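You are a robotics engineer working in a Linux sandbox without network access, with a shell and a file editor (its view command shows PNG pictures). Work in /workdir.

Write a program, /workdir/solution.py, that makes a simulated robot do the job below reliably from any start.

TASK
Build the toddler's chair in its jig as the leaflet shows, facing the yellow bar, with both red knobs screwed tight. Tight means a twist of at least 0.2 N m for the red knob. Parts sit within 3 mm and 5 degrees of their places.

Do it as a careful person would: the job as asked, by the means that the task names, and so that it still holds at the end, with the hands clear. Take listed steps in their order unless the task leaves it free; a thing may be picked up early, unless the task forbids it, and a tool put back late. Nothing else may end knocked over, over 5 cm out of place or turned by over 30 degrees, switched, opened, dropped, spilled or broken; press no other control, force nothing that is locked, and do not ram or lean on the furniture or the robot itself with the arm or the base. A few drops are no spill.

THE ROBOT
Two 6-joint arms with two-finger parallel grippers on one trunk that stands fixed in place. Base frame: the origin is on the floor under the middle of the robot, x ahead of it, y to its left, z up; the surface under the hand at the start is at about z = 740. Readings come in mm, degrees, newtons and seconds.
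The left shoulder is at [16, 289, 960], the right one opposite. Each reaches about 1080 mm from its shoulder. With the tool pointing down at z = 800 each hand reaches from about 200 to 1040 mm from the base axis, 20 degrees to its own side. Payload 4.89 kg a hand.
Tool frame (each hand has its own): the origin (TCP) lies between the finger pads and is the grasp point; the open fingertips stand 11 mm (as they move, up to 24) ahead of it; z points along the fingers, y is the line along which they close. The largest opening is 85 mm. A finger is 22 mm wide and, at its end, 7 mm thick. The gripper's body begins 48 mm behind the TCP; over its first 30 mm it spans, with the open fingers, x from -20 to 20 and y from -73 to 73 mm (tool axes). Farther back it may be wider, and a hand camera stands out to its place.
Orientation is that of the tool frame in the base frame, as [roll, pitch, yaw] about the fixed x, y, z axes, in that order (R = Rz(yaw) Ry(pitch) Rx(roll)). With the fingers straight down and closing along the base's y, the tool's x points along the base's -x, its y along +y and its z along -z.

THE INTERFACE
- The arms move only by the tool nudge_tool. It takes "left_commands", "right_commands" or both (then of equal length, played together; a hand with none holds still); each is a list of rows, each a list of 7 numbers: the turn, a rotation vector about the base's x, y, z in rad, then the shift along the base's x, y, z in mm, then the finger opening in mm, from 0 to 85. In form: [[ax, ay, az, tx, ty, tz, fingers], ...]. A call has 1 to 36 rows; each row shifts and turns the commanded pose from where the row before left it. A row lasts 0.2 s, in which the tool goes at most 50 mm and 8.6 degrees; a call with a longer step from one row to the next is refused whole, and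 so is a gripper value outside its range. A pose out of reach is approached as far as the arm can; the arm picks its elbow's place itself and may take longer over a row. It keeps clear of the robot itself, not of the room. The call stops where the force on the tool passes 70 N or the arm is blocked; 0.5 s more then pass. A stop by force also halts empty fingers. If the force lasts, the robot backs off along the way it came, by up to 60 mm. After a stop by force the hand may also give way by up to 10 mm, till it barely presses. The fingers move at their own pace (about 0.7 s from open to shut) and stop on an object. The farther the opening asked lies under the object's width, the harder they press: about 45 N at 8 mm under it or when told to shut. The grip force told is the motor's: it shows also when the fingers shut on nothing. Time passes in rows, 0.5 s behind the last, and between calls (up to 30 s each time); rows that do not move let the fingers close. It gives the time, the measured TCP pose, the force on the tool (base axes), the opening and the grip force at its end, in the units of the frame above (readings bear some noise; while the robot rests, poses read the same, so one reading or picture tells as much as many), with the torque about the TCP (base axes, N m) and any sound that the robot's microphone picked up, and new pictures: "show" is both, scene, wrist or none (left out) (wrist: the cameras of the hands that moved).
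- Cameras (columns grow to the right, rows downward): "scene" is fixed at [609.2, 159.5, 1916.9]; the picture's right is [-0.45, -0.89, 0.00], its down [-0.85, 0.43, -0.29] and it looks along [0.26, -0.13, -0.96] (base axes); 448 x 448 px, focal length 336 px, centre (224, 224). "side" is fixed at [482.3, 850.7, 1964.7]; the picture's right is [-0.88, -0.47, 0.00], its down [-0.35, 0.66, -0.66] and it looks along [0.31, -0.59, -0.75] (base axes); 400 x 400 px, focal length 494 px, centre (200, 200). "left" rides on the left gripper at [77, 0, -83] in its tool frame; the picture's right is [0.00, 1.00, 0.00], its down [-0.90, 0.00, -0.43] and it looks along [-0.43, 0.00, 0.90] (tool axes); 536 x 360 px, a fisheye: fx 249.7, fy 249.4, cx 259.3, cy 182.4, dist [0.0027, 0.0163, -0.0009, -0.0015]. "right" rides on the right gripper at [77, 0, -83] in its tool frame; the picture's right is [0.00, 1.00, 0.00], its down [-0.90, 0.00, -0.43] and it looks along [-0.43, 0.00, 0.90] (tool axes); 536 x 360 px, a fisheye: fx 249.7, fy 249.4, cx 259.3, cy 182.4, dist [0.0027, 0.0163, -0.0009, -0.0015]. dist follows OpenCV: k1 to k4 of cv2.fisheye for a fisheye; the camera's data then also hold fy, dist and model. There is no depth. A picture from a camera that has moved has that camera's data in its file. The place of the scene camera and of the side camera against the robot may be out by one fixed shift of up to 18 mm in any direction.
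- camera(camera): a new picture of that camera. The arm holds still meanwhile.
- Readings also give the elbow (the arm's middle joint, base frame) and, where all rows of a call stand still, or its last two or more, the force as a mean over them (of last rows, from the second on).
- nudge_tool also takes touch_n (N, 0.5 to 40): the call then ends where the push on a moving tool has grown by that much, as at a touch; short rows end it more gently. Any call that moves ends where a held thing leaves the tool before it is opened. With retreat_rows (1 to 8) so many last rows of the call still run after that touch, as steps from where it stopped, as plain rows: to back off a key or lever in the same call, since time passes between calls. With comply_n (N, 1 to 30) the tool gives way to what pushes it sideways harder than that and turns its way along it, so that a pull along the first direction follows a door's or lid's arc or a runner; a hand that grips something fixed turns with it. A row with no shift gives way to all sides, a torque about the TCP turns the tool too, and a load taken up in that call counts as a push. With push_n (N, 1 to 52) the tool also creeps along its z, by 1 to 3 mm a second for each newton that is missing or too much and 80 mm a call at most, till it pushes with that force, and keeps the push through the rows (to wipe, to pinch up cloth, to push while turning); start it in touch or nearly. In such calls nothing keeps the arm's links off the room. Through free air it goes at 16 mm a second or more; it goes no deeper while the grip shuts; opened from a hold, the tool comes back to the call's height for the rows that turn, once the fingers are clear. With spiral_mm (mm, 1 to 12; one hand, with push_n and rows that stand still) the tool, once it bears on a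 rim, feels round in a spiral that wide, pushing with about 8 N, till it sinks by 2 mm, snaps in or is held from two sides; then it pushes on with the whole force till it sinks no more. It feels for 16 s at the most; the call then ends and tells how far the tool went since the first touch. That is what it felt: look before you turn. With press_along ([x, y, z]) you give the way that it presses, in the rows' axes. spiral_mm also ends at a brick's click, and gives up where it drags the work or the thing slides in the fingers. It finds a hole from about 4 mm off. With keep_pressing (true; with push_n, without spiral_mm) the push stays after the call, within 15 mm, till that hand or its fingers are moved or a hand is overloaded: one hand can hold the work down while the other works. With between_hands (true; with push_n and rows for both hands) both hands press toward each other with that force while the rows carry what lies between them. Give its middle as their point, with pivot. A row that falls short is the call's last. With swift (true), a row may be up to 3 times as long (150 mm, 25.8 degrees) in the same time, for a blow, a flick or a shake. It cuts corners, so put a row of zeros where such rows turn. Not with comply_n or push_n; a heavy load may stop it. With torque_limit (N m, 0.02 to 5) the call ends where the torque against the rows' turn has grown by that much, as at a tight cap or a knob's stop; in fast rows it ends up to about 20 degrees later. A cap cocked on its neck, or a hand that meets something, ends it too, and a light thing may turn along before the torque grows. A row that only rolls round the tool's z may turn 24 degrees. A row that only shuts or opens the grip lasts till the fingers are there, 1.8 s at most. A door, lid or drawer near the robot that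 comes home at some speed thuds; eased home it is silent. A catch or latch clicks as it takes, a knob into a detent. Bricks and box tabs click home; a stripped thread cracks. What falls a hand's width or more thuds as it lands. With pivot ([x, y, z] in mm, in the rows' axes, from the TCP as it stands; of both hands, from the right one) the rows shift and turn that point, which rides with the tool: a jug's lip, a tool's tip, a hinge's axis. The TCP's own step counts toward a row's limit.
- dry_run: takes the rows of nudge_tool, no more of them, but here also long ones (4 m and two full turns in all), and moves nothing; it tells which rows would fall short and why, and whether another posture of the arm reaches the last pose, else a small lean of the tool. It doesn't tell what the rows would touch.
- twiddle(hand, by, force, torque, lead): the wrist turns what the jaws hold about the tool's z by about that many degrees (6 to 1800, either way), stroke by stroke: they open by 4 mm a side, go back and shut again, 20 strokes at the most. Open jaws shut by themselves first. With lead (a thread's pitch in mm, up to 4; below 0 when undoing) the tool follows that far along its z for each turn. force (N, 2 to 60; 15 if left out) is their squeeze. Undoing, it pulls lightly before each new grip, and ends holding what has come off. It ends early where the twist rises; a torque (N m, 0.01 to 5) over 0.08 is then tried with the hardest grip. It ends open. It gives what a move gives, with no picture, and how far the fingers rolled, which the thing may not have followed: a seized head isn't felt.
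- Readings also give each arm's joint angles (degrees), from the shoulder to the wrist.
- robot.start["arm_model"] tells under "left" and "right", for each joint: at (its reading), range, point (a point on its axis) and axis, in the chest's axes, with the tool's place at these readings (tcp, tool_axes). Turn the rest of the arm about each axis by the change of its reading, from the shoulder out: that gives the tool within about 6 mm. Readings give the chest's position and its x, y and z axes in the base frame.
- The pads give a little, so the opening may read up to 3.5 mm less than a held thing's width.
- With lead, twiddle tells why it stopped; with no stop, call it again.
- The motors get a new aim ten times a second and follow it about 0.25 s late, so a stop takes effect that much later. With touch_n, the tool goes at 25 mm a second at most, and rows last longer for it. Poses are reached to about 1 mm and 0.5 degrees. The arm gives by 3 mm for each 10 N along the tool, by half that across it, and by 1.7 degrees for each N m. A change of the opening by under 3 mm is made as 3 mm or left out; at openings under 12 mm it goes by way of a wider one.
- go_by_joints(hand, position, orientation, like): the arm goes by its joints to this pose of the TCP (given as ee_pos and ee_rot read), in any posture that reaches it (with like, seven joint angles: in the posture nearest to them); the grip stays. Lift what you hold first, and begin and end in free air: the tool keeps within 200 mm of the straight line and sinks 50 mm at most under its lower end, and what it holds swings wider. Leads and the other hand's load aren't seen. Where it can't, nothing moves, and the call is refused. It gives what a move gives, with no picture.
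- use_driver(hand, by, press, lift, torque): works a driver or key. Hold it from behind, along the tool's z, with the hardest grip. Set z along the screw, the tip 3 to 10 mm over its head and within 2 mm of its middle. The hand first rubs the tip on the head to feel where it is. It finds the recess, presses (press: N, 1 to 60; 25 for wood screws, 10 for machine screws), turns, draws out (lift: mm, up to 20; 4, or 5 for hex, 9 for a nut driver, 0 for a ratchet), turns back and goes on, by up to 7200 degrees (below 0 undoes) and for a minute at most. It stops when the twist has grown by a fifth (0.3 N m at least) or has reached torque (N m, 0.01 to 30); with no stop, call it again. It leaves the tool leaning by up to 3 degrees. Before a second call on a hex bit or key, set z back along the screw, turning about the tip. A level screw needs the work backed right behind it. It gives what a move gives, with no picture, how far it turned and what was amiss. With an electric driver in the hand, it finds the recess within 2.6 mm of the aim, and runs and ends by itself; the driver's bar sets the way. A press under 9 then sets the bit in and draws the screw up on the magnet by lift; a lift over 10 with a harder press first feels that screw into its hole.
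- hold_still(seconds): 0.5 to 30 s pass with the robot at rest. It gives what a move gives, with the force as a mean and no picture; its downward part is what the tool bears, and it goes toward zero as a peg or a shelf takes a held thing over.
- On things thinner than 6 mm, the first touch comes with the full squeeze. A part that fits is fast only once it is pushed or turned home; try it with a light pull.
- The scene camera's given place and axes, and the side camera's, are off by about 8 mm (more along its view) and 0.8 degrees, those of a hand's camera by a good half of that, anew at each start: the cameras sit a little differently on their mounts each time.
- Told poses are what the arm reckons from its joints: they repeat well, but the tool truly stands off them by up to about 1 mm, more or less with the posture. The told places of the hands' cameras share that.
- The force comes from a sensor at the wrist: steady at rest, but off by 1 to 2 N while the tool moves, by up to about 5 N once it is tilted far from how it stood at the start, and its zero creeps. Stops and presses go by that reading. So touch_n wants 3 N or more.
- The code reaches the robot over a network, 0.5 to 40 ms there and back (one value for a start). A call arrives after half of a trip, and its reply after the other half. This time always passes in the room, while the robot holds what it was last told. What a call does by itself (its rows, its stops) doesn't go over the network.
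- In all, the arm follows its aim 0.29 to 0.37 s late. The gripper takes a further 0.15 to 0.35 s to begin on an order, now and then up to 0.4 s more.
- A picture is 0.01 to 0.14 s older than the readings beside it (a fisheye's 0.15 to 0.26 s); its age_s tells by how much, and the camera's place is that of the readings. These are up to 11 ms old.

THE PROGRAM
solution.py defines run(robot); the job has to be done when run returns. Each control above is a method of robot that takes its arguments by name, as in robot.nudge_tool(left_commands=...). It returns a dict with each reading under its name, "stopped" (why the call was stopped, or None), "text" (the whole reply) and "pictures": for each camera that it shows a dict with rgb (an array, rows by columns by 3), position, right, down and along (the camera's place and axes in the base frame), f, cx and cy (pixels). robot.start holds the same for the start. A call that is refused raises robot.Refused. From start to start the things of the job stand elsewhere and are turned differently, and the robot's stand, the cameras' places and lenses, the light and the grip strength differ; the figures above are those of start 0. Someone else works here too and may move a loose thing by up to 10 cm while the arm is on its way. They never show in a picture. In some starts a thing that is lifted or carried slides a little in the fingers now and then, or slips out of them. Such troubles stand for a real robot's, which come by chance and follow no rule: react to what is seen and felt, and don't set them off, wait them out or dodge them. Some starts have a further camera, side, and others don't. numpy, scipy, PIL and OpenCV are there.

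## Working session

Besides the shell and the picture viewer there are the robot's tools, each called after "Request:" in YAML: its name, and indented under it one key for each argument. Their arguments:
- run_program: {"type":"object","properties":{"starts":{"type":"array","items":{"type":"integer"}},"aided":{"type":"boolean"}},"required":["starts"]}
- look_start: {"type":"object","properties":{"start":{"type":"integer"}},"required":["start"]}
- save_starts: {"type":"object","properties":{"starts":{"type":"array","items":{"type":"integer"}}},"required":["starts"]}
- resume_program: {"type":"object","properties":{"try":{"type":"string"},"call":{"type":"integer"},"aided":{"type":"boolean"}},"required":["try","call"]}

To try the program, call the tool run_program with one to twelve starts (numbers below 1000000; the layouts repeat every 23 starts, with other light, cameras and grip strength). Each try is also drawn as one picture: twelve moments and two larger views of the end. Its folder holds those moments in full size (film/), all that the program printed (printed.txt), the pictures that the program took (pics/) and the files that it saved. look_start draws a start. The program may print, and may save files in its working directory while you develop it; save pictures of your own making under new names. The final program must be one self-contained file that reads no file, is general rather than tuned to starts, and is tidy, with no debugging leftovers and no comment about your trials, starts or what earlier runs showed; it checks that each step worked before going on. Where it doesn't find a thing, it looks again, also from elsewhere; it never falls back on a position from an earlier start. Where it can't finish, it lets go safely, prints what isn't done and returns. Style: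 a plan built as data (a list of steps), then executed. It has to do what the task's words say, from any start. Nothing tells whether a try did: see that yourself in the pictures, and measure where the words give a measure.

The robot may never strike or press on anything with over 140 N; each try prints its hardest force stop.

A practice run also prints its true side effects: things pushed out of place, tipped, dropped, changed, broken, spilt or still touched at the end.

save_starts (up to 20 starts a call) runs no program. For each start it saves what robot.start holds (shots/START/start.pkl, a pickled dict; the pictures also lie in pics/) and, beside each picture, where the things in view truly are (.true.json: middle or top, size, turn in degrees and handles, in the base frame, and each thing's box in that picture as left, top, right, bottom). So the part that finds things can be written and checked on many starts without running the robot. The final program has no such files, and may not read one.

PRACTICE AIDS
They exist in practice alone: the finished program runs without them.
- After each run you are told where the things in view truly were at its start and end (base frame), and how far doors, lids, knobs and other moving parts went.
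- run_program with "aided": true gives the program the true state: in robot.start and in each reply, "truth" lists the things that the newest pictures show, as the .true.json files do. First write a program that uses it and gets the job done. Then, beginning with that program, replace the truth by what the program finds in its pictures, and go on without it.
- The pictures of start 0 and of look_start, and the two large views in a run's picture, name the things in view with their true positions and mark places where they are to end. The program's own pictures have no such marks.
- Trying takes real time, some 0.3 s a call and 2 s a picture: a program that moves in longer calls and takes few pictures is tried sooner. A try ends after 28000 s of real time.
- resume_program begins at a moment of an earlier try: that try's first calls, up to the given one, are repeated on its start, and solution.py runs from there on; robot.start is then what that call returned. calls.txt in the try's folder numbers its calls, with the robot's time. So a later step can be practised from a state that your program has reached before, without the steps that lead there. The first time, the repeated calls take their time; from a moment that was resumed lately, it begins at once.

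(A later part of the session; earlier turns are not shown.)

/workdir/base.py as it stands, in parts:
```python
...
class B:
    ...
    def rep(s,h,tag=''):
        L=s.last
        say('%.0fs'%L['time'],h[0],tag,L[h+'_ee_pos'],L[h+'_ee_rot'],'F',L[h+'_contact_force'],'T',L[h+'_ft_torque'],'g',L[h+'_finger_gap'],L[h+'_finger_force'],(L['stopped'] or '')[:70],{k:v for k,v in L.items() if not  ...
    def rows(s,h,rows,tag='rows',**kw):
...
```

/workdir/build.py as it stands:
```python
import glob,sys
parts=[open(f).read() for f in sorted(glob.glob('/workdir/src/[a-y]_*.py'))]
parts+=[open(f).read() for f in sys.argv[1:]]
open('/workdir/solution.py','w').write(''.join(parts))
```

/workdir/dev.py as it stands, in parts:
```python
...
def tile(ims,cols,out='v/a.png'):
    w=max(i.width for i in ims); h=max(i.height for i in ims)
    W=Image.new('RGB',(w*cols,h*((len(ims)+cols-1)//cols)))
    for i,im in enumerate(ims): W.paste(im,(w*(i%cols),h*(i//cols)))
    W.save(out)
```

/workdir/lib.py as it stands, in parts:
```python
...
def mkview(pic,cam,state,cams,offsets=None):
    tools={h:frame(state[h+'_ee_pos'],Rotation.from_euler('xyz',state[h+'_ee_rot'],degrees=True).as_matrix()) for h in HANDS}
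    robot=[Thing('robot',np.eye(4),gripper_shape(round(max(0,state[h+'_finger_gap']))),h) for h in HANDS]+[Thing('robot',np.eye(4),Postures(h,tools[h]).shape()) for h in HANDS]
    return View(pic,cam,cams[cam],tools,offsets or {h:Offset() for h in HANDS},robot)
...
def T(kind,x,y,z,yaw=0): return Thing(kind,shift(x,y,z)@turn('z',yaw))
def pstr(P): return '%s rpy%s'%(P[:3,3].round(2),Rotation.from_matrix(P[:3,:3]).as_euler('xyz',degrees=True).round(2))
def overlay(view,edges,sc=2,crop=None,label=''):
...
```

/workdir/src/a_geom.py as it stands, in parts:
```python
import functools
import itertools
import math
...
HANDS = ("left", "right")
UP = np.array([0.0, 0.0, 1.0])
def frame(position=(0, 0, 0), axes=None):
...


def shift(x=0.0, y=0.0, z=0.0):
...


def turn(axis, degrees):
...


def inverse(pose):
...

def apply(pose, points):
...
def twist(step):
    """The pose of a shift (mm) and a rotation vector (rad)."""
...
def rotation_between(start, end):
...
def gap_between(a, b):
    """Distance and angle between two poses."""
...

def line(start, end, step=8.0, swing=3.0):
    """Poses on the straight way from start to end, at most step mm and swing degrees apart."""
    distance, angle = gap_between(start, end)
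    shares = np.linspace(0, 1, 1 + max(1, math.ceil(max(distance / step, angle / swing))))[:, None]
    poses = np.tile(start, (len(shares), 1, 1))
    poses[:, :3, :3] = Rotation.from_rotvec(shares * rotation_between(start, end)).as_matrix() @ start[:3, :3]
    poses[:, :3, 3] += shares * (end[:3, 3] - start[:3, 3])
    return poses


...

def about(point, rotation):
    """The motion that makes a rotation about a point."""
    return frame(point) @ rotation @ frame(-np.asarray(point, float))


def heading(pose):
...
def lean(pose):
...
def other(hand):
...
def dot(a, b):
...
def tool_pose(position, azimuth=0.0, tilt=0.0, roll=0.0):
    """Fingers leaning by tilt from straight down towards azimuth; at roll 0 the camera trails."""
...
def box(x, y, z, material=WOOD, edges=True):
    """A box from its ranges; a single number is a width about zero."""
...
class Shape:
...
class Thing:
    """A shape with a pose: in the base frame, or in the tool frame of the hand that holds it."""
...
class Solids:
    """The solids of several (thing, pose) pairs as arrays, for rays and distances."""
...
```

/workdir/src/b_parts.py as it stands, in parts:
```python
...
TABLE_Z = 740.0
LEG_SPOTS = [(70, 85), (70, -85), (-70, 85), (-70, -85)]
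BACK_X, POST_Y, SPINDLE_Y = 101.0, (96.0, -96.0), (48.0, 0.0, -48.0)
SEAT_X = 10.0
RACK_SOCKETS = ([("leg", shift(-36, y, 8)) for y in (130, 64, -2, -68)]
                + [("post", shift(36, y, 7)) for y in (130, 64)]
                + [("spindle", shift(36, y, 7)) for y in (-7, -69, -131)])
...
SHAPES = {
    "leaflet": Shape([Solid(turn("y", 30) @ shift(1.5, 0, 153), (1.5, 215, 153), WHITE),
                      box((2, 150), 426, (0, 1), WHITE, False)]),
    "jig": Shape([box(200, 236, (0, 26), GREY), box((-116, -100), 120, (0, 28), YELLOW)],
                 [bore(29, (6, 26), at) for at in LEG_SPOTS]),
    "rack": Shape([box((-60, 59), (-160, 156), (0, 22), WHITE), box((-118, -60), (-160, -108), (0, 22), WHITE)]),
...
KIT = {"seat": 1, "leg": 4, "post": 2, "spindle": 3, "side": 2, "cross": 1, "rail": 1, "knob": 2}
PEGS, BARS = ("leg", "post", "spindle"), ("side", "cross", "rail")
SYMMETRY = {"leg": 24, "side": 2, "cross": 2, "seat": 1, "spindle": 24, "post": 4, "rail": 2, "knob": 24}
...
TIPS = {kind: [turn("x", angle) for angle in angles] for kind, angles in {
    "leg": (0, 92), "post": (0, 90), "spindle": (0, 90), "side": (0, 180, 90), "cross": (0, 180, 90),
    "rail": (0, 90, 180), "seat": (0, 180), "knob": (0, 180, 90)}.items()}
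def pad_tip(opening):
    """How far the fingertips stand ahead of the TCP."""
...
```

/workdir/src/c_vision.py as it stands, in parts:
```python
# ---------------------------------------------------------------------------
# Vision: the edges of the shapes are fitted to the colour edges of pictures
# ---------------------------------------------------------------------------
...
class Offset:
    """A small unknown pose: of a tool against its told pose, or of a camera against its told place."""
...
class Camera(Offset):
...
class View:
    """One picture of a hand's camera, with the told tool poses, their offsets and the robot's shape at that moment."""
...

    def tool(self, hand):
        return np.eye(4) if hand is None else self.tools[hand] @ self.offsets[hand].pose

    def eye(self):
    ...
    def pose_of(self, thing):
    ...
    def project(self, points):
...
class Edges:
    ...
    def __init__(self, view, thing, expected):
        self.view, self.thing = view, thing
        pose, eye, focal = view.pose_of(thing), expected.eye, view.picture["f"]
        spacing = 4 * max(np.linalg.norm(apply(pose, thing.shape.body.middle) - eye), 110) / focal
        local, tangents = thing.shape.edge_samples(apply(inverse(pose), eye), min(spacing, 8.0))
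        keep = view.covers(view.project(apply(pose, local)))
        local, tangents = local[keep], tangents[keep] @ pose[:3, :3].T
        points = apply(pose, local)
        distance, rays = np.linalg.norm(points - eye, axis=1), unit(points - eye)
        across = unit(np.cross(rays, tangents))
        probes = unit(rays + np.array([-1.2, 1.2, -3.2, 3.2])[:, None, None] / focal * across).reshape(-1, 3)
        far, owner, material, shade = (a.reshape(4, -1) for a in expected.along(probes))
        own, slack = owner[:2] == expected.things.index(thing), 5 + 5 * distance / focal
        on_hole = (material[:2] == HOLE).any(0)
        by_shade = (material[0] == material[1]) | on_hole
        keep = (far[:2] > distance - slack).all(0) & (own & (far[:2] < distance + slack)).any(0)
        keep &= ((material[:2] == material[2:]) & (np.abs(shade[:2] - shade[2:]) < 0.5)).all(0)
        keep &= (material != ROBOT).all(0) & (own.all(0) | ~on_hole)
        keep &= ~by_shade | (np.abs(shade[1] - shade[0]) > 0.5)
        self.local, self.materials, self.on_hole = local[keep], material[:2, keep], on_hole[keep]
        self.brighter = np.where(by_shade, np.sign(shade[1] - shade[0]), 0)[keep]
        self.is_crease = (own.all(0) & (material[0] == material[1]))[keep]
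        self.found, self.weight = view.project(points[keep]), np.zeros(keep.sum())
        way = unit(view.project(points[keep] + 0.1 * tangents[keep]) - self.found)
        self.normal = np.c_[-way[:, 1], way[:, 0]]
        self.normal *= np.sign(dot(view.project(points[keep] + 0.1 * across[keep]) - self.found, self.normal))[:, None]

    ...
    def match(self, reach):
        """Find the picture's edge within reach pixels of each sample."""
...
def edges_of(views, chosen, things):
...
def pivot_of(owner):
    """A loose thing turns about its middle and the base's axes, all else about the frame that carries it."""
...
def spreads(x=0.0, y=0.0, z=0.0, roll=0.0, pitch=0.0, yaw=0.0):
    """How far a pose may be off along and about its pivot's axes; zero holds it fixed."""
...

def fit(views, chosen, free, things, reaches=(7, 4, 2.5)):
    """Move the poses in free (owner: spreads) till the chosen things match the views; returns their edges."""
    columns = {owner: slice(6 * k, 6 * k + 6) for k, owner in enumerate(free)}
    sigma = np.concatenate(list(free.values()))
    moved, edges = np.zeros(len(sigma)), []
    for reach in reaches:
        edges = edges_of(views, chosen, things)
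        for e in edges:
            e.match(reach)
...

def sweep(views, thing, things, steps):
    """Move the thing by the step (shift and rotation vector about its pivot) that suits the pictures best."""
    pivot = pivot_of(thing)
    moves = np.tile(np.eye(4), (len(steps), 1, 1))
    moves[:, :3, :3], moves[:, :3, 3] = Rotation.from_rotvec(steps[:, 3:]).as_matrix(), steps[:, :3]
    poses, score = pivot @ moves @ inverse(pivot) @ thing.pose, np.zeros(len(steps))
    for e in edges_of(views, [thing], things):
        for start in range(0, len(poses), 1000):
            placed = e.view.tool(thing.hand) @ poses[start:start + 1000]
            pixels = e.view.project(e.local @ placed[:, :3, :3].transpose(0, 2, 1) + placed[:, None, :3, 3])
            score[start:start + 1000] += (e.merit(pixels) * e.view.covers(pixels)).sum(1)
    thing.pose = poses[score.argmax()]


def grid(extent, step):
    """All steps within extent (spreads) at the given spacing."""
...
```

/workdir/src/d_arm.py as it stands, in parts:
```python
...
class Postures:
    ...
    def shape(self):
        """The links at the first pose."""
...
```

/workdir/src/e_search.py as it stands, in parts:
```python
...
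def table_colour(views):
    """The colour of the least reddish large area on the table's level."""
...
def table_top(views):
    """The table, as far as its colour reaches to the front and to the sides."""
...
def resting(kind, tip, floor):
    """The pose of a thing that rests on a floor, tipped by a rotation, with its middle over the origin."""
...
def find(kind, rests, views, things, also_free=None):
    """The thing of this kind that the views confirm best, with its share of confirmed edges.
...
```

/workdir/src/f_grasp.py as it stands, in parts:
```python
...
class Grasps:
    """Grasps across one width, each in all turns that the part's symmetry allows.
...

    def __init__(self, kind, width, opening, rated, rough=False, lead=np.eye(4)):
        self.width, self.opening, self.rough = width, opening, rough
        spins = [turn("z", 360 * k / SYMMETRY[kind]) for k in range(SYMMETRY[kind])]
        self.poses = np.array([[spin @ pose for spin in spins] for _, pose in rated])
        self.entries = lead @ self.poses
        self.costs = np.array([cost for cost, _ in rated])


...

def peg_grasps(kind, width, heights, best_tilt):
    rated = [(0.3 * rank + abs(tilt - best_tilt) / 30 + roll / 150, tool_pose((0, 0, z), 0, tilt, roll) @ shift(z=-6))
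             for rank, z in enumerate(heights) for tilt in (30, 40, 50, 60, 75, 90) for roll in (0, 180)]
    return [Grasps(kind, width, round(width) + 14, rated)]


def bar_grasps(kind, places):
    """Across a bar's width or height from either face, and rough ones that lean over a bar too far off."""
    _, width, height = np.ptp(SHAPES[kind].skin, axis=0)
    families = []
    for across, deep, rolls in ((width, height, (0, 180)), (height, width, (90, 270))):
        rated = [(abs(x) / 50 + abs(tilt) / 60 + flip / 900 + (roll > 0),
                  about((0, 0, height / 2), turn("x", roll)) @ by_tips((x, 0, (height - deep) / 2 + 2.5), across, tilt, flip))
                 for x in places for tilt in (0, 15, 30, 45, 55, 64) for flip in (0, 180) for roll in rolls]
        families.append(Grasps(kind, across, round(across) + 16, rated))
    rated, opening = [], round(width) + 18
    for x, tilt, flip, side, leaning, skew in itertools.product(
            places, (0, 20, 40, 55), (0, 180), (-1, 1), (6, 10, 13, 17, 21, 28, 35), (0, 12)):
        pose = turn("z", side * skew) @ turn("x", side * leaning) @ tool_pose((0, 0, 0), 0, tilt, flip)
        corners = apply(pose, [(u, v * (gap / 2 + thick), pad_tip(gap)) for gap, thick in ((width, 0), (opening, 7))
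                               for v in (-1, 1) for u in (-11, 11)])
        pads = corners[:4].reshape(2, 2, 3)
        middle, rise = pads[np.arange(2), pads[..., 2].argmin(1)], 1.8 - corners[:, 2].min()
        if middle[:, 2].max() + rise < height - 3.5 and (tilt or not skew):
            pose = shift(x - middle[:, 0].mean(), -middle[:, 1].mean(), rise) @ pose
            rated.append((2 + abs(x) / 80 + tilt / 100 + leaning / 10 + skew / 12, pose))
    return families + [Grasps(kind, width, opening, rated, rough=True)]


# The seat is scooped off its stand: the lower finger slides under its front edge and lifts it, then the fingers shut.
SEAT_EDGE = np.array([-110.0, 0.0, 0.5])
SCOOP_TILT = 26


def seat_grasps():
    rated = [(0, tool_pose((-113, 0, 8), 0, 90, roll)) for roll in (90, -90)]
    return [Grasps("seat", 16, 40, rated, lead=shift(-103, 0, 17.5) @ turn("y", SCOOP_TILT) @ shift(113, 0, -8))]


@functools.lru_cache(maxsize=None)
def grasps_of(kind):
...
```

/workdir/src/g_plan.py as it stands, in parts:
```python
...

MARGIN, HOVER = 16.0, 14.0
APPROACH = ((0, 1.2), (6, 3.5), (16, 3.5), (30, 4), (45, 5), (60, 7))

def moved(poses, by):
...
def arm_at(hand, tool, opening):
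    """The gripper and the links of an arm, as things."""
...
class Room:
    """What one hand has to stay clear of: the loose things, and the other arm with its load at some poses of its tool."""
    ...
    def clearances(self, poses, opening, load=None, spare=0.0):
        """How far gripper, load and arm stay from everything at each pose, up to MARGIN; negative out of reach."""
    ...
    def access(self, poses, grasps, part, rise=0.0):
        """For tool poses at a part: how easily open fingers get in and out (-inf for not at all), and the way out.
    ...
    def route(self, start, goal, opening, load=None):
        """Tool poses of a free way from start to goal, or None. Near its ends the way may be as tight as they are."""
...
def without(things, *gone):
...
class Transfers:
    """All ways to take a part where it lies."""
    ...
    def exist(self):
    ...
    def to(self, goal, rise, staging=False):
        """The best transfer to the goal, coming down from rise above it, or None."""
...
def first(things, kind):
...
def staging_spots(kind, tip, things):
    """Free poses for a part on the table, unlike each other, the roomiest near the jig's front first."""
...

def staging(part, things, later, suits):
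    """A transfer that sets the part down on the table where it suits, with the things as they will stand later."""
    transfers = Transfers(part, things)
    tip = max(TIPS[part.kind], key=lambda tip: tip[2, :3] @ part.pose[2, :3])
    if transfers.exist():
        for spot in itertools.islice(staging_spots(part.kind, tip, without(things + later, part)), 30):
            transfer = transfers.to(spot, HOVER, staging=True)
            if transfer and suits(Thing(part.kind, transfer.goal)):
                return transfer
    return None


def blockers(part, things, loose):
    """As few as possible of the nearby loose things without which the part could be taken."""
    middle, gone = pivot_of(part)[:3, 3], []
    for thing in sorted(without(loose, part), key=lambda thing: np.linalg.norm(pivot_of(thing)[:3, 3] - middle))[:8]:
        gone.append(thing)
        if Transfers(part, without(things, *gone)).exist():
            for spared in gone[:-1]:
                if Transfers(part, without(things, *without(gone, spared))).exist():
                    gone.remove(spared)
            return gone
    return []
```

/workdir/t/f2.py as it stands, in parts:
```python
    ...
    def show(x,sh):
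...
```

```bash
cd /workdir && python - <<'EOF'
p='src/a_geom.py'; s=open(p).read()
s=s.replace("import functools\n","import collections\nimport copy\nimport functools\n")
a=s.index("def line(start"); b=s.index("def about(")
s=s[:a]+'''def between(start, end, shares):
    """Poses at these shares of the straight way from start to end."""
    shares = np.reshape(shares, (-1, 1))
    poses = np.tile(start, (len(shares), 1, 1))
    poses[:, :3, :3] = Rotation.from_rotvec(shares * rotation_between(start, end)).as_matrix() @ start[:3, :3]
    poses[:, :3, 3] += shares * (end[:3, 3] - start[:3, 3])
    return poses


def line(start, end, step=8.0, swing=3.0):
    """Poses on the straight way from start to end, at most step mm and swing degrees apart."""
    distance, angle = gap_between(start, end)
    return between(start, end, np.linspace(0, 1, 1 + max(1, math.ceil(max(distance / step, angle / swing)))))


'''+s[b:]
open(p,'w').write(s)

p='src/c_vision.py'; s=open(p).read()
a=s.index("def fit(views"); b=s.index("def sweep(")
s=s[:a]+'''def slopes(points, directions, movers, free):
    """How far the points move along the directions for each spread of the free poses."""
    jacobian = np.zeros((len(points), len(free), 6))
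    for owner, pivot, sign in movers:
        if owner in free:
            own = sign * directions @ pivot[:3, :3]
            jacobian[:, list(free).index(owner)] += np.c_[own, np.cross(apply(inverse(pivot), points), own)] * free[owner]
    return jacobian.reshape(len(points), -1)


def equations(edges, free, tolerance):
    """The normal equations for the free poses; misses over tolerance pixels count little."""
    system, pull = np.eye(6 * len(free)), np.zeros(6 * len(free))
    for e in edges:
        points = e.points()
        nudged = e.view.project(points + 0.02 * np.vstack([np.zeros(3), np.eye(3)])[:, None])
        jacobian = slopes(points, dot(nudged[1:] - nudged[0], e.normal).T / 0.02, e.movers(), free)
        miss = dot(nudged[0] - e.found, e.normal)
        weight = e.weight / (1 + (miss / tolerance) ** 2) ** 2
        system += jacobian.T @ (weight[:, None] * jacobian)
        pull -= jacobian.T @ (weight * miss)
    return system, pull


def fit(views, chosen, free, things, reaches=(7, 4, 2.5)):
    """Move the poses in free (owner: spreads) till the chosen things match the views; returns their edges."""
    spent, edges = np.zeros(6 * len(free)), []
    for reach in reaches:
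        edges = edges_of(views, chosen, things)
        for e in edges:
            e.match(reach)
        for scale in (0.6, 0.35, 0.2):
            system, pull = equations(edges, free, max(0.9, scale * reach))
            steps = np.linalg.solve(system, pull - spent)
            spent += steps
            for owner, step in zip(free, steps.reshape(-1, 6)):
                pivot = pivot_of(owner)
                owner.pose = pivot @ twist(step * free[owner]) @ inverse(pivot) @ owner.pose
    return edges


def doubt(edges, part, free):
    """How far off a fit to these edges would still leave the held part, in mm."""
    view = edges[0].view
    points = np.repeat(apply(view.pose_of(part), part.shape.body.centres), 3, 0)
    movers = [(part, view.tool(part.hand), 1), (view.offsets[part.hand], view.tools[part.hand], 1)]
    jacobian = slopes(points, np.resize(np.diag([1, 1, 0.4]), points.shape), movers, free)
    return math.sqrt(3 * np.mean(dot(jacobian @ np.linalg.inv(equations(edges, free, 1.0)[0]), jacobian)))


'''+s[b:]
s=s.replace("self.found, self.weight = view.project(points[keep]), np.zeros(keep.sum())","self.found, self.weight = view.project(points[keep]), np.full(keep.sum(), 0.3)")
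s=s.replace('''    def tool(self, hand):
        return np.eye(4) if hand is None''','''    def imagined(self, tools, offsets, robot):
        """The same camera with the arms elsewhere, to foresee what it would show."""
        view = copy.copy(self)
        view.tools, view.offsets, view.robot = tools, offsets, robot
        return view

    def tool(self, hand):
        return np.eye(4) if hand is None''')
open(p,'w').write(s)

p='src/f_grasp.py'; s=open(p).read()
a=s.index("def peg_grasps"); b=s.index("def bar_grasps")
s=s[:a]+'''def peg_grasps(kind, width, heights, best_tilt):
    """Deep in the fingers, or so shallow that the tips clear a table on which the peg lies."""
    rated = []
    for (rank, z), tilt, roll in itertools.product(enumerate(heights), (30, 40, 50, 60, 75, 90), (0, 180)):
        cost, pose = 0.3 * rank + abs(tilt - best_tilt) / 30 + roll / 150, tool_pose((0, 0, z), 0, tilt, roll)
        corner = width / 2 - 2.3 - 11 * math.cos(math.radians(tilt))
        rated += [(cost, pose @ shift(z=-6)), (cost + 1.5, shift(corner) @ pose @ shift(z=-pad_tip(width)))]
    return [Grasps(kind, width, round(width) + 14, rated)]


'''+s[b:]
a=s.index("# The seat is scooped"); b=s.index("@functools.lru_cache")
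s=s[:a]+'''# The seat is scooped off its stand: the lower finger slides under its front edge and lifts it, then the fingers shut.
SCOOP_TILT = 26
SCOOP_LIFT = shift(5, 0, 45) @ about((-113, 0, 0.5), turn("y", -12))


def seat_grasps():
    rated = [(0, tool_pose((-113, 0, 8), 0, 90, roll)) for roll in (90, -90)]
    return [Grasps("seat", 16, 40, rated, lead=shift(-102, 0, 17.5) @ turn("y", SCOOP_TILT) @ shift(113, 0, -8))]


'''+s[b:]
open(p,'w').write(s)

p='src/g_plan.py'; s=open(p).read()
a=s.index("def staging(part"); b=s.index("def blockers(")
s=s[:a]+'''def tips_for(part):
    """The attitudes in which to set a part down, the best first; a peg is laid flat."""
    if part.kind in PEGS:
        return TIPS[part.kind][1:]
    return sorted(TIPS[part.kind], key=lambda tip: -tip[2, :3] @ part.pose[2, :3])


def staging(part, things, later, goal, rise):
    """A transfer that sets the part down on the table so that it can go on to the goal among the later things."""
    transfers, later, choices = Transfers(part, things), without(later, part), []
    scoop_room = [Thing("room", seat.pose, SCOOP_ROOM) for seat in things if seat.kind == "seat" and seat.pose[2, 3] < 800]
    if transfers.exist():
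        for spot in itertools.islice(staging_spots(part.kind, tips_for(part)[0], without(things, part) + later + scoop_room), 30):
            transfer = transfers.to(spot, HOVER, staging=True)
            onward = transfer and Transfers(Thing(part.kind, transfer.goal), later).to(goal, rise)
            if onward:
                choices.append((transfer.score + onward.score, transfer))
            if len(choices) == 4:
                break
    return max(choices, key=lambda choice: choice[0])[1] if choices else None


'''+s[b:]
s=s.replace("MARGIN, HOVER = 16.0, 14.0\n","MARGIN, HOVER, STANDOFF = 16.0, 14.0, 60.0\nSCOOP_ROOM = Shape([box((-300, -110), 110, (-22, 60))])\n")
s=s.replace("(45, 5), (60, 7))","(45, 5), (STANDOFF, 7))")
open(p,'w').write(s)
EOF
cat > src/h_cell.py <<'EOF'


# ---------------------------------------------------------------------------
# The robot: readings, moves and pictures
# ---------------------------------------------------------------------------

class Mishap(Exception):
    """Something did not go as planned."""


class Cell:
    def __init__(self, robot):
        self.robot, self.reply = robot, robot.start
        self.aims = {hand: self.tool(hand) for hand in HANDS}
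        self.openings = {hand: min(85.0, self.gap(hand)) for hand in HANDS}
        self.cameras, self.last_views = {hand: Camera() for hand in HANDS}, {}

    def tool(self, hand):
        axes = Rotation.from_euler("xyz", self.reply[hand + "_ee_rot"], degrees=True).as_matrix()
        return frame(self.reply[hand + "_ee_pos"], axes)

    def gap(self, hand):
        return max(0.0, self.reply[hand + "_finger_gap"])

    def torque_about(self, hand, point):
        """The torque on the tool about the upright axis through a point."""
        lever = self.tool(hand)[:3, 3] - point
        return self.reply[hand + "_ft_torque"][2] + np.cross(lever, self.reply[hand + "_contact_force"])[2] / 1000

    def play(self, hand, poses, **options):
        """Send the tool through the poses, one a row; returns why it stopped early, if it did."""
        for start in range(0, len(poses), 36):
            chunk = poses[start:start + 36]
            rows = [[*rotation_between(a, b).tolist(), *(b - a)[:3, 3].tolist(), float(self.openings[hand])]
                    for a, b in zip([self.aims[hand], *chunk], chunk)]
            try:
                self.reply = self.robot.nudge_tool(**{hand + "_commands": rows}, **options)
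            except self.robot.Refused as refusal:
                raise Mishap(f"a move was refused: {refusal}") from refusal
            distance, angle = gap_between(self.tool(hand), chunk[-1])
            stopped = self.reply["stopped"] or (distance > 6 or angle > 2.5) and "the arm fell short"
            self.aims[hand] = self.tool(hand) if stopped or distance > 1.3 or angle > 0.6 else chunk[-1]
            if stopped:
                return stopped
        return None

    def glide(self, hand, goal, pace=1.0):
        """Go straight to the goal through free air, starting and ending gently."""
        distance, angle = gap_between(self.aims[hand], goal)
        count = 1 + math.ceil(max(distance / 30, angle / 5.3) / pace)
        shares = (1 - np.cos(np.linspace(0, math.pi, count + 1)[1:])) / 2
        stopped = self.play(hand, between(self.aims[hand], goal, [*shares, 1]))
        if stopped:
            raise Mishap(stopped)

    def feel(self, hand, goal, force, step=1.0):
        """Go slowly towards the goal till a touch of that force; returns the distance left."""
        self.play(hand, line(self.aims[hand], goal, step, 1.0)[1:], touch_n=force)
        return gap_between(self.tool(hand), goal)[0]

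    def grip(self, hand, opening):
        if opening != self.openings[hand]:
            self.openings[hand] = opening
            self.play(hand, [self.aims[hand]])

    def arms(self, tools):
        return [thing for hand in HANDS for thing in arm_at(hand, tools[hand], self.gap(hand))]

    def look(self, *hands):
        """Views of this moment by the cameras of these hands."""
        tools, offsets = {hand: self.tool(hand) for hand in HANDS}, {hand: Offset() for hand in HANDS}
        for hand in hands:
            picture = self.robot.camera(camera=hand)["pictures"][hand]
            self.last_views[hand] = View(picture, hand, self.cameras[hand], tools, offsets, self.arms(tools))
        return [self.last_views[hand] for hand in hands]
EOF
cat > src/i_job.py <<'EOF'


# ---------------------------------------------------------------------------
# The job: what is known of the table, and the actions that the plan is made of
# ---------------------------------------------------------------------------

# Poses of the left tool as (position, azimuth, tilt); those of the right tool mirror them.
PARK = ((560, 480, 1120), 0, 10)
OVERLOOKS = (((700, 400, 1120), 0, 5), ((900, 380, 1070), -65, 25), ((870, 150, 1080), -40, 10),
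             ((700, 40, 1060), -15, 25), ((780, 20, 1070), 35, 20))
# Tool poses whose camera looks past the fingers at the origin: by direction, then by distance.
LOOKOUTS = np.array([[tool_pose((0, 0, 0), azimuth, tilt, roll) @ shift(0.3 * away - 77, 0, 83 - 0.95 * away)
                      for away in (190, 250, 320)]
                     for azimuth in range(0, 360, 20)
                     for tilt, roll in ((5, 0), (25, 0), (45, 0), (60, 0), (60, 180), (85, 180), (75, 90), (75, -90))])

TOOL_SPREADS = spreads(0.8, 0.8, 0.8, 0.12, 0.12, 0.12)
HOLD_SPREADS = spreads(3, 0.4, 3, 1, 3, 1)
SLIDES = grid(spreads(15, 0, 15, pitch=18), spreads(2.5, 1, 2.5, 1, 2, 1))
CONFIRMED = 0.5
THREAD_LEAD, TIGHT = 1.0, 0.32


def mirrored(hand, position, azimuth, tilt):
    side = 1 if hand == "left" else -1
    return tool_pose(np.multiply(position, (1, side, 1)), side * azimuth, tilt)


def misplacement(kind, pose, goal):
    """Distance and angle by which a part is off a goal, whichever of its like turns it has."""
    middle = frame(SHAPES[kind].body.middle)
    angles = [gap_between(pose, goal @ turn("z", 360 * k / SYMMETRY[kind]))[1] for k in range(SYMMETRY[kind])]
    tilt = lean(inverse(goal) @ pose)
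    return gap_between(pose @ middle, goal @ middle)[0], tilt if SYMMETRY[kind] > 4 else min(angles)


class Place:
    """Where a part belongs in the jig's frame. It meets the others at entry above that, and is let go at drop."""

    def __init__(self, kind, home, entry, drop=0.0):
        self.kind, self.home, self.entry, self.drop = kind, home, entry, drop
        self.rise = entry - drop + HOVER


class Job:
    def __init__(self, robot):
        self.cell, self.built, self.surveys = Cell(robot), {}, 0
        self.things = [Thing("unseen", np.eye(4), Shape([box((540, 1300), 1800, (700, 1000))]))]

    # What is known

    def home(self, place):
        return first(self.things, "jig").pose @ place.home

    def goal(self, place):
        return moved(self.home(place), place.drop * UP)

    def loose(self, *kinds):
        return [thing for thing in without(self.things, *self.built.values()) if thing.kind in kinds and not thing.hand]

    def load(self, hand):
        return next((thing for thing in self.things if thing.hand == hand), None)

    def room(self, hand, *also):
        """The room of a hand, with the other arm where it is and at further poses of its tool."""
        return Room(hand, self.things, [self.cell.tool(other(hand)), *also], self.cell.gap(other(hand)))

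    def later(self, place):
        """The things as they will stand when it is the turn of a place."""
        earlier = [p for p in PLACES[:PLACES.index(place)] if p not in self.built]
        used = self.loose(*{p.kind for p in earlier} - {place.kind})
        return without(self.things, *used) + [Thing(p.kind, self.home(p)) for p in earlier]

    # Moving about

    def travel(self, hand, goal, opening=None):
        """Go to the goal by a free route, and arrive with that opening."""
        load = self.load(hand)
        if opening is not None:
            self.cell.grip(hand, min(opening, self.cell.openings[hand]))
        path = self.room(hand).route(self.cell.tool(hand), goal, self.cell.gap(hand), load)
        if path is None:
            raise Mishap("there is no free way")
        for pose in path[1:]:
            gap = self.cell.gap(hand)
            self.cell.glide(hand, pose, 0.6 if load else 1.0)
            if load and self.cell.gap(hand) < gap - 6:
                raise Mishap(f"the {load.kind} slipped out")
        if opening is not None:
            self.cell.grip(hand, opening)

    def park(self, hand):
        if gap_between(self.cell.tool(hand), mirrored(hand, *PARK))[0] > 10:
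            self.travel(hand, mirrored(hand, *PARK), 85)

    # Finding things

    def overview(self):
        """Views of the table from above, from somewhat other places each time."""
        views, rng = [], np.random.default_rng(self.surveys)
        for hand in HANDS:
            self.park(other(hand))
            for overlook in OVERLOOKS:
                pose = moved(mirrored(hand, *overlook), min(self.surveys, 1) * rng.uniform((-50, -50, -20), (20, 50, 30)))
                poses = np.array([moved(pose, (-back, 0, back / 2)) for back in (0, 60, 120, 180)])
                for pose in poses[self.room(hand).clearances(poses, 85) >= MARGIN][:1]:
                    self.travel(hand, pose, 85)
                    views += self.cell.look(hand)
            self.park(hand)
        self.surveys += 1
        return views

    def find_fixtures(self, views):
        """Find the table and the large things on it, and with them how the cameras sit."""
        for hand, camera in self.cell.cameras.items():
            camera.table_colour = table_colour([view for view in views if view.hand == hand])
        things, mounts = [table_top(views)], {camera: spreads(4, 4, 4, 0.5, 0.5, 0.5) for camera in self.cell.cameras.values()}
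        for kind, floor in (("seat", TABLE_Z + 22), ("jig", TABLE_Z), ("leaflet", TABLE_Z - 1.5), ("rack", TABLE_Z)):
            thing, share = find(kind, [resting(kind, np.eye(4), floor)], views, things, {} if kind == "leaflet" else mounts)
            if share > 0.4:
                things.append(thing)
            elif kind != "leaflet":
                raise Mishap(f"the {kind} was not found")
        things += [Thing(kind, first(things, "rack").pose @ socket) for kind, socket in RACK_SOCKETS]
        marks = [thing for thing in things if thing.kind not in ("table", "leaflet")]
        free = {**mounts, **{thing: spreads(5, 5, yaw=3) for thing in marks},
                **{view.offsets[view.hand]: 0.6 * TOOL_SPREADS for view in views}}
        fit(views, marks, free, things, (6, 4, 2.5))
        self.things = things + [Thing("stand", moved(first(things, "seat").pose, -22 * UP))]

    def confirm(self, views, thing, spread):
        """Fit a thing to the views; False where they show that it is not there."""
        share, count = support(fit(views, [thing], {thing: spread}, self.things), thing)
        return share > CONFIRMED or count < 15

    def search(self, kind, views):
        """Look for a part that lies as it came, else for one that lies any other way."""
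        floors = [TABLE_Z, TABLE_Z + 24] + [self.home(p)[2, 3] + 16 for p in self.built if p.kind == "seat"]
        usual = resting(kind, np.eye(4), TABLE_Z + (22 if kind in ("seat", "knob") else 0))
        thing, share = find(kind, [usual], views, self.things)
        if share < 0.68:
            rests = [resting(kind, tip, floor) for tip in TIPS[kind] for floor in floors]
            another, its_share = find(kind, rests, views, self.things)
            if its_share > share + 0.04:
                thing, share = another, its_share
        return thing if share > CONFIRMED else None

    def survey(self):
        """Bring what is known up to date with new views."""
        views = self.overview()
        if not self.loose("jig"):
            self.find_fixtures(views)
        for leaflet in self.loose("leaflet"):
            self.confirm(views, leaflet, spreads(20, 20, yaw=5))
        for part in self.loose(*KIT):
            if not self.confirm(views, part, spreads(3, 3, yaw=2)):
                self.things.remove(part)
        for kind, count in KIT.items():
            for _ in range(count - sum(thing.kind == kind for thing in self.things)):
                self.things += filter(None, [self.search(kind, views)])

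    def sight(self, hand, part):
        """Fix where a part lies from close by."""
        before, views = part.pose, self.cell.look(hand)
        if not self.confirm(views, part, spreads(3, 3, 0.3, 0.5, 0.5, 2)) or misplacement(part.kind, part.pose, before)[0] > 8:
            raise Mishap(f"the {part.kind} is not where it was")

    # Taking and leaving

    def take(self, transfer):
        hand, part, grasps = transfer.hand, transfer.part, transfer.grasps
        self.park(other(hand))
        self.travel(hand, moved(part.pose @ transfer.entry, STANDOFF * transfer.way), grasps.opening)
        self.sight(hand, part)
        entry = part.pose @ transfer.entry
        self.cell.glide(hand, moved(entry, 40 * transfer.way))
        if self.cell.feel(hand, entry, 7, step=4) > 2:
            self.cell.glide(hand, moved(self.cell.tool(hand), 40 * transfer.way))
            raise Mishap(f"the fingers met something on their way to the {part.kind}")
        if part.kind == "seat":
            self.cell.glide(hand, part.pose @ SCOOP_LIFT @ transfer.entry, 0.2)
        self.cell.grip(hand, 0)
        if not grasps.width - 4 < self.cell.gap(hand) < grasps.width + (8 if grasps.rough else 2.5):
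            self.cell.grip(hand, grasps.opening)
            self.cell.glide(hand, moved(entry, STANDOFF * transfer.way))
            raise Mishap(f"the fingers missed the {part.kind}")
        lifts = np.array([moved(self.cell.aims[hand], height * UP) for height in (3, 10, 20, 35, 50)])
        part.hand, part.pose = hand, inverse(transfer.hold) if part.kind == "seat" else inverse(entry) @ part.pose
        self.cell.glide(hand, lifts[(self.room(hand).clearances(lifts, grasps.width, part) + np.arange(5) / 9).argmax()], 0.4)

    def release(self, part, grasps):
        """Open the fingers and draw them back."""
        hand, tool = part.hand, self.cell.tool(part.hand)
        room, rested = Room(hand, without(self.things, part)), Thing(part.kind, tool @ part.pose)
        ease, way = room.access(tool[None], grasps, rested)
        self.cell.grip(hand, grasps.opening)
        part.hand, part.pose = None, rested.pose
        self.cell.glide(hand, moved(tool, STANDOFF * (way[0] if np.isfinite(ease[0]) else -tool[:3, 2])), 0.5)

    def set_down(self, part, grasps, spot):
        hand, target = part.hand, spot @ inverse(part.pose)
        self.travel(hand, moved(target, (HOVER + 12 * grasps.rough) * UP))
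        self.cell.feel(hand, target, 4, step=2)
        self.release(part, grasps)
        part.pose = spot
        self.confirm(self.cell.look(hand), part, spreads(6, 6, yaw=5))

    def stage(self, part, place, later):
        """Move a part to where it can go on to its place; False if there is no way to."""
        transfer = staging(part, self.things, later, self.goal(place), place.rise)
        if transfer:
            self.take(transfer)
            self.set_down(part, transfer.grasps, transfer.goal)
        return transfer is not None

    def lay_out(self):
        """Fetch those bars nearer that could not be taken to their places when their turn comes."""
        for part in self.loose(*BARS):
            place = next(p for p in PLACES if p.kind == part.kind and p not in self.built)
            if not Transfers(part, self.later(place)).to(self.goal(place), place.rise):
                self.stage(part, place, self.later(place))

    def transfer_to(self, place):
        """A transfer of some part to the place, after moving it, or what is in its way, if need be."""
        goal = self.goal(place)
        for _ in range(4):
            parts = self.loose(place.kind)
            transfers = [t for t in (Transfers(part, self.things).to(goal, place.rise) for part in parts) if t]
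            if transfers:
                return max(transfers, key=lambda transfer: transfer.score)
            if not any(self.stage(part, place, self.things) or self.clear_way(part) for part in parts):
                break
        raise Mishap(f"no {place.kind} can be had")

    def clear_way(self, part):
        for blocker in blockers(part, self.things, self.loose(*without(KIT, "seat"))):
            place = next(p for p in PLACES if p.kind == blocker.kind and p not in self.built)
            if self.stage(blocker, place, self.later(place)):
                return True
        return False

    # Fitting parts

    def marks(self, place):
        """The jig and the built parts that are next to a place."""
        body, home = SHAPES[place.kind].body, self.home(place)[None]
        return [thing for thing in [first(self.things, "jig"), *self.built.values()]
                if Solids([(thing, thing.pose)]).clearances(body, home, 45)[0] < 45]

    def watch(self, part, place):
        """Bring the other hand's camera to where it tells the most about the hovering part."""
        hand, watcher, marks = part.hand, other(part.hand), self.marks(place)
        poses = moved(LOOKOUTS, moved(self.home(place), place.entry * UP)[:3, 3])
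        room = self.room(watcher, moved(self.cell.tool(hand), -place.rise * UP))
        clear = (room.clearances(poses.reshape(-1, 4, 4), 85, spare=10) >= MARGIN).reshape(poses.shape[:2])
        poses = poses[clear.any(1), clear.argmax(1)[clear.any(1)]]
        offsets = {h: Offset() for h in HANDS}
        free = {part: HOLD_SPREADS, **{offset: 2 * TOOL_SPREADS for offset in offsets.values()}}

        def edges_from(camera_hand, pose):
            tools = {hand: self.cell.tool(hand), watcher: pose}
            view = self.cell.last_views[camera_hand].imagined(tools, offsets, self.cell.arms(tools))
            return edges_of([view], marks + [part], self.things)

        own, poses = edges_from(hand, self.cell.tool(watcher)), poses[::1 + len(poses) // 40]
        for k in np.argsort([doubt(own + edges_from(watcher, pose), part, free) for pose in poses])[:6]:
            if room.route(self.cell.tool(watcher), poses[k], 85) is not None:
                return self.travel(watcher, poses[k], 85)
        raise Mishap("there is no place to watch from")

    def gauge(self, part, place):
        """Find how the part sits in the fingers; returns its pose against the chair."""
        views, marks = self.cell.look(*HANDS), self.marks(place)
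        free = {offset: TOOL_SPREADS for offset in views[0].offsets.values()}
        free.update({camera: 0.5 * TOOL_SPREADS for camera in self.cell.cameras.values()})
        fit(views, marks, free, self.things, (5, 3))
        before, fits = part.pose, []
        for has_slid in (False, True):
            part.pose = before
            if has_slid:
                sweep(views, part, self.things, SLIDES)
            share, count = support(fit(views, [part], {part: HOLD_SPREADS}, self.things), part)
            fits.append((share - 0.02 * has_slid, part.pose))
        share, part.pose = max(fits, key=lambda candidate: candidate[0])
        if share < 0.35:
            part.pose = before
            raise Mishap(f"the {part.kind} is not seen in the fingers")
        fit(views, marks + [part], {**free, part: HOLD_SPREADS}, self.things, (3, 2))
        return views[0].pose_of(part)

    def align(self, part, place, goal):
        """Bring the part straight over its goal; returns the pose of the tool that puts it there."""
        for _ in range(4):
            pose = self.gauge(part, place)
            if SYMMETRY[part.kind] > 4:
                goal = goal @ turn("z", heading(inverse(goal) @ pose))
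            target = goal @ inverse(pose) @ self.cell.tool(part.hand)
            distance, angle = misplacement(part.kind, pose, moved(goal, place.rise * UP))
            self.cell.glide(part.hand, moved(target, place.rise * UP), 0.4)
            if distance < 2 and angle < 1.5:
                return target
        raise Mishap(f"the {part.kind} does not stay over its place")

    def insert(self, part, place, target):
        """Lower the part; True if it went all the way."""
        hand = part.hand
        self.cell.glide(hand, moved(target, (place.rise - HOVER + 5) * UP))
        for force in (5, 6, 8):
            self.cell.feel(hand, moved(target, -min(1.5, 3 - place.drop / 3) * UP), force, 2.0 if place.entry > 50 else 1.0)
            height = (self.cell.tool(hand) - target)[2, 3]
            if height < 1.3:
                distance, angle = misplacement(part.kind, self.gauge(part, place), self.goal(place))
                return distance < 3.5 and angle < 4
            if force > 5 and height > place.entry - place.drop - 3:
                break
        return False

    def build(self, place):
        transfer = self.transfer_to(place)
        hand, part, goal = transfer.hand, transfer.part, transfer.goal
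        self.take(transfer)
        self.travel(hand, moved(goal @ inverse(part.pose), place.rise * UP))
        self.watch(part, place)
        for _ in range(4):
            target = self.align(part, place, goal)
            if self.insert(part, place, target):
                break
            self.cell.glide(hand, moved(target, place.rise * UP), 0.4)
        else:
            raise Mishap(f"the {part.kind} does not go in")
        self.release(part, transfer.grasps)
        part.pose = goal if part.kind == "knob" else moved(goal, -place.drop * UP)
        home, views = part.pose, self.cell.look(other(hand))
        fit(views, self.marks(place), {views[0].offsets[other(hand)]: TOOL_SPREADS}, self.things, (4, 2.5))
        seen = self.confirm(views, part, spreads(0.7, 0.7, 4, 1, 1, 1))
        distance, angle = misplacement(part.kind, part.pose, home)
        if not seen or distance > 2.2 or angle > 3.5:
            raise Mishap(f"the {part.kind} is not home")
        part.pose, self.built[place] = home, part

    # Screwing

    def stroke(self, knob, place):
        """A hand, its tool poses in the knob's frame along a long clockwise stroke, and its way in at the first."""
        grasps, best = grasps_of("knob")[0], (0.0,)
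        for hand in HANDS:
            room = Room(hand, without(self.things, knob))
            ease, ways = room.access(moved(knob.pose, (self.home(place) - knob.pose)[:3, 3]) @ grasps.poses,
                                     grasps, Thing("knob", self.home(place)), place.drop)
            for row, start, count in itertools.product(range(len(ease)), range(24), range(4, 10)):
                run = (start - np.arange(count)) % 24
                score = count + 2 * ease[row, run].min() - 2 * grasps.costs[row]
                if score > best[0]:
                    best = (score, hand, grasps.poses[row, run], ways[row, run])
        if len(best) == 1:
            raise Mishap("the knob is out of reach")
        return best[1:]

    def tighten(self, place):
        """Turn a knob stroke by stroke, in small steps near the end of its thread, till it is tight."""
        knob, cell, opening = self.built[place], self.cell, grasps_of("knob")[0].opening
        hand, stations, ways = self.stroke(knob, place)
        self.park(other(hand))
        self.travel(hand, moved(knob.pose @ stations[-1], STANDOFF * ways[-1]), opening)
        self.sight(hand, knob)
        knob.pose = frame(knob.pose[:3, 3], turn("z", heading(knob.pose))[:3, :3])
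        cell.glide(hand, moved(knob.pose @ stations[-1], 40 * ways[-1]))
        if cell.feel(hand, knob.pose @ stations[-1], 7, step=4) > 2:
            raise Mishap("the fingers met something on their way to the knob")

        def swing(poses, lead=0.0, **options):
            path = []
            for pose in poses:
                knob.pose[2, 3] = max(knob.pose[2, 3] - lead * 15 / 360, self.home(place)[2, 3])
                path += list(between(path[-1] if path else cell.aims[hand], knob.pose @ pose, (0.5, 1)))
            stopped = cell.play(hand, path + path[-1:], **options)
            return stopped, -cell.torque_about(hand, knob.pose[:3, 3])

        idle = [swing([station])[1] for station in stations[::-1]][::-1]
        for _ in range(3600 // (15 * (len(stations) - 1))):
            cell.grip(hand, 10)
            if cell.gap(hand) < 23:
                raise Mishap("the fingers missed the knob")
            if knob.pose[2, 3] - self.home(place)[2, 3] > 1.7:
                swing(stations[1:], THREAD_LEAD)
            else:
                for k in range(1, len(stations)):
                    if idle[k] - swing([stations[k]], THREAD_LEAD)[1] > TIGHT:
                        cell.grip(hand, opening)
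                        cell.glide(hand, moved(cell.tool(hand), STANDOFF * ways[k]), 0.5)
                        return
            cell.grip(hand, opening)
            swing(stations[-2::-1])
        raise Mishap("the knob does not get tight")

    def finish(self):
        for hand in HANDS:
            self.park(hand)
EOF
cat > src/j_run.py <<'EOF'


# ---------------------------------------------------------------------------
# The plan
# ---------------------------------------------------------------------------

PLACES = [
    *[Place("leg", shift(x, y, 6), entry=20) for x, y in LEG_SPOTS],
    *[Place("side", shift(0, y, 56), entry=100) for y in (85, -85)],
    Place("cross", shift(0, 0, 56) @ turn("z", 90), entry=16),
    Place("seat", shift(SEAT_X, 0, 140), entry=16, drop=9),
    *[Place("spindle", shift(BACK_X, y, 141), entry=15) for y in SPINDLE_Y],
    *[Place("post", shift(BACK_X, y, 141), entry=15) for y in POST_Y],
    Place("rail", shift(BACK_X, 0, 306) @ turn("z", 90), entry=46),
    *[Place("knob", shift(BACK_X, y, 340), entry=12, drop=6) for y in POST_Y],
]

Step = collections.namedtuple("Step", "name action arguments", defaults=[()])
PLAN = [
    Step("look over the table", Job.survey),
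    Step("lay out the bars", Job.lay_out),
    *[Step(f"fit a {place.kind}", Job.build, (place,)) for place in PLACES],
    *[Step("tighten a knob", Job.tighten, (place,)) for place in PLACES if place.kind == "knob"],
    Step("clear the hands", Job.finish),
]


def run(robot):
    job = Job(robot)
    for index, step in enumerate(PLAN):
        try:
            step.action(job, *step.arguments)
        except Mishap as mishap:
            print(f"{step.name}: {mishap}")
            return
    print("The chair is built.")
EOF
cat > hooks.py <<'EOF'


# ---- development hooks ----
import pickle, time, traceback
_LOG = open("log.txt", "w"); _N = [0]; _T0 = time.time()
np.set_printoptions(suppress=True, linewidth=200, precision=2)
def say(*a):
    _LOG.write(" ".join(str(x) for x in a) + "\n"); _LOG.flush()
def pstr(P): return "%s rpy%s" % (P[:3, 3].round(1), Rotation.from_matrix(P[:3, :3]).as_euler("xyz", degrees=True).round(1))
def _wrap(cls, name, after=None, before=None):
    f = getattr(cls, name)
    def g(self, *a, **k):
        if before: before(self, *a, **k)
        r = f(self, *a, **k)
        if after: after(self, r, *a, **k)
        return r
    setattr(cls, name, g)
def _play(self, r, hand, poses, **k):
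    L = self.reply; _N[0] += -(-len(poses) // 36)
    say("    #%d %.0fs" % (_N[0], L["time"]), hand[0], len(poses), k or "", pstr(self.tool(hand)), "F", L[hand + "_contact_force"], "T", L[hand + "_ft_torque"], "g", L[hand + "_finger_gap"], (r or "")[:90], L.get("heard", ""))
_wrap(Cell, "play", _play)
_JOB = []
def _look(self, views, *hands):
    _N[0] += len(hands); job = _JOB[0]
    state = dict(things=[(t.kind, t.pose.copy(), t.hand, None if t.kind in SHAPES else [(s.pose, s.half, s.material) for s in t.shape.solids]) for t in job.things],
                 built={PLACES.index(p): job.things.index(t) for p, t in job.built.items()},
                 cams={h: (c.pose, c.table_colour) for h, c in self.cameras.items()},
                 reply={k: v for k, v in self.reply.items() if k not in ("pictures", "text")},
                 pictures={v.hand: v.picture for v in views})
    pickle.dump(state, open("look%04d.pkl" % _N[0], "wb"))
    say("    look%04d" % _N[0], hands)
_wrap(Cell, "look", _look)
_wrap(Job, "__init__", lambda self, r, robot: _JOB.append(self))
_support = support
_LAST = []
def support(edges, thing):
    r = _support(edges, thing); _LAST[:] = (_LAST + ["%.2f/%d" % r])[-2:]; return r
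_wrap(Job, "gauge", lambda self, r, part, place: say("  gauge", part.kind, _LAST, "vs home", pstr(inverse(self.home(place)) @ r), "hold", pstr(part.pose), "offs", [o.pose[:3, 3].round(1) for o in self.cell.last_views["left"].offsets.values()]))
_wrap(Job, "confirm", lambda self, r, views, thing, sp: say("  confirm", thing.kind, r, _LAST[-1], pstr(thing.pose)))
_wrap(Job, "search", lambda self, r, kind, views: say("  search", kind, r and pstr(r.pose)))
_wrap(Job, "take", None, lambda self, t: say("  take", t.part.kind, t.hand, "rough" * t.grasps.rough, "score %.1f" % t.score, pstr(t.part.pose), "way", t.way, "goal", pstr(t.goal)))
_wrap(Job, "insert", lambda self, r, *a: say("  insert", r))
_wrap(Job, "watch", lambda self, r, *a: say("  watching"))
def _step(step):
    def action(job, *a):
        say("STEP", step.name, "call", _N[0], "real %.0f cpu %.0f" % (time.time() - _T0, time.process_time()), "cams", [pstr(c.pose) for c in job.cell.cameras.values()])
        try: return step.action(job, *a)
        except Mishap as m: say("MISHAP", m); raise
    return Step(step.name, action, step.arguments)
PLAN[:] = [_step(s) for s in PLAN]
EOF
python build.py hooks.py && ./py t/f2.py 0
```

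```text
0 [ 566. -744.  700.] [1266.  678.  740.]
seat 0.87 [1.3 1.1] -0.0 3s | jig 0.77 [0.5 1.2] -0.0 6s | leaflet 0.81 [3.2 2.8] -0.0 9s | rack 0.65 [0.2 1.1] 0.0 11s | 
seat 0.87 [0.7 2. ] -0.1 13s | jig 0.78 [0.  1.3] -0.1 13s | leaflet 0.91 [1.2 1.1] -0.0 13s | rack 0.92 [0.1 0.4] 0.1 13s | left [ 2.73  0.53 -6.37] rpy[-0.46  0.29 -0.12] right [-2.54 -1.75  1.02] rpy[-0.51 -0.34 -0.07] 
side 0.85 [-0.5  1.4] 0.4 15s | side 0.77 [0.1 0.5] -0.2 17s | cross 0.87 [0.9 1.5] -0.4 19s | rail 0.96 [0.6 1.5] -0.1 20s | knob 0.81 [-0.1  0.2] 89.0 21s | knob 0.78 [-0.3  0.3] 90.0 21s | 
```

Request:
run_program:
  starts: [0]
  aided: true

```text
start 0: the program ran to its end; ended at 371 s after 165 calls; force stops 0; side effects: none; picture: runs/018_start0/film.png
truly, at the start (base frame, mm): turned chair leg middle [844.0, -168.0, 823.0], turned -90.0 degrees; turned chair leg middle [844.0, -234.0, 823.0], turned -90.0 degrees; turned chair leg middle [844.0, -300.0, 823.0], turned -90.0 degrees; turned chair leg middle [844.0, -366.0, 823.0], turned -90.0 degrees; bored side stretcher middle [659.0, -227.0, 748.0], turned -60.0 degrees; bored side stretcher middle [662.0, -388.0, 748.0], turned -20.0 degrees; notched cross stretcher middle [1027.0, 189.0, 748.0], turned -75.0 degrees; bored chair seat middle [790.0, 290.0, 770.0], turned -90.0 degrees; square back post middle [916.0, -168.0, 852.0], turned -90.0 degrees; square back post middle [916.0, -234.0, 852.0], turned -90.0 degrees; round back spindle middle [916.0, -305.0, 837.0], turned -90.0 degrees; round back spindle middle [916.0, -367.0, 837.0], turned -90.0 degrees; round back spindle middle [916.0, -429.0, 837.0], turned -90.0 degrees; thick top rail middle [944.0, 200.0, 757.0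], turned -83.0 degrees; red knob middle [828.0, -443.0, 774.0], turned -89.0 degrees; red knob middle [784.0, -432.0, 774.0], turned -90.0 degrees
truly, at the end (base frame, mm): turned chair leg middle [870.0, 85.0, 821.0], turned -91.0 degrees; turned chair leg middle [730.0, -85.0, 821.0], turned -90.0 degrees; turned chair leg middle [730.0, 85.0, 821.0], turned -90.0 degrees; turned chair leg middle [870.0, -85.0, 821.0], turned -90.0 degrees; bored side stretcher middle [800.0, 85.0, 804.0], turned 0.0 degrees; bored side stretcher middle [800.0, -85.0, 804.0], turned 0.0 degrees; notched cross stretcher middle [1027.0, 189.0, 748.0], turned -75.0 degrees; bored chair seat middle [790.0, 290.0, 770.0], turned -90.0 degrees; square back post middle [916.0, -168.0, 852.0], turned -90.0 degrees; square back post middle [916.0, -234.0, 852.0], turned -90.0 degrees; round back spindle middle [916.0, -305.0, 837.0], turned -90.0 degrees; round back spindle middle [916.0, -367.0, 837.0], turned -90.0 degrees; round back spindle middle [916.0, -429.0, 837.0], turned -90.0 degrees; thick top rail middle [944.0, 200.0, 757.0], turned -83.0 degrees; red knob middle [828.0, -443.0, 774.0], turned -89.0 degrees; red knob middle [784.0, -432.0, 774.0], turned -90.0 degrees
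fit a cross: there is no free way
```

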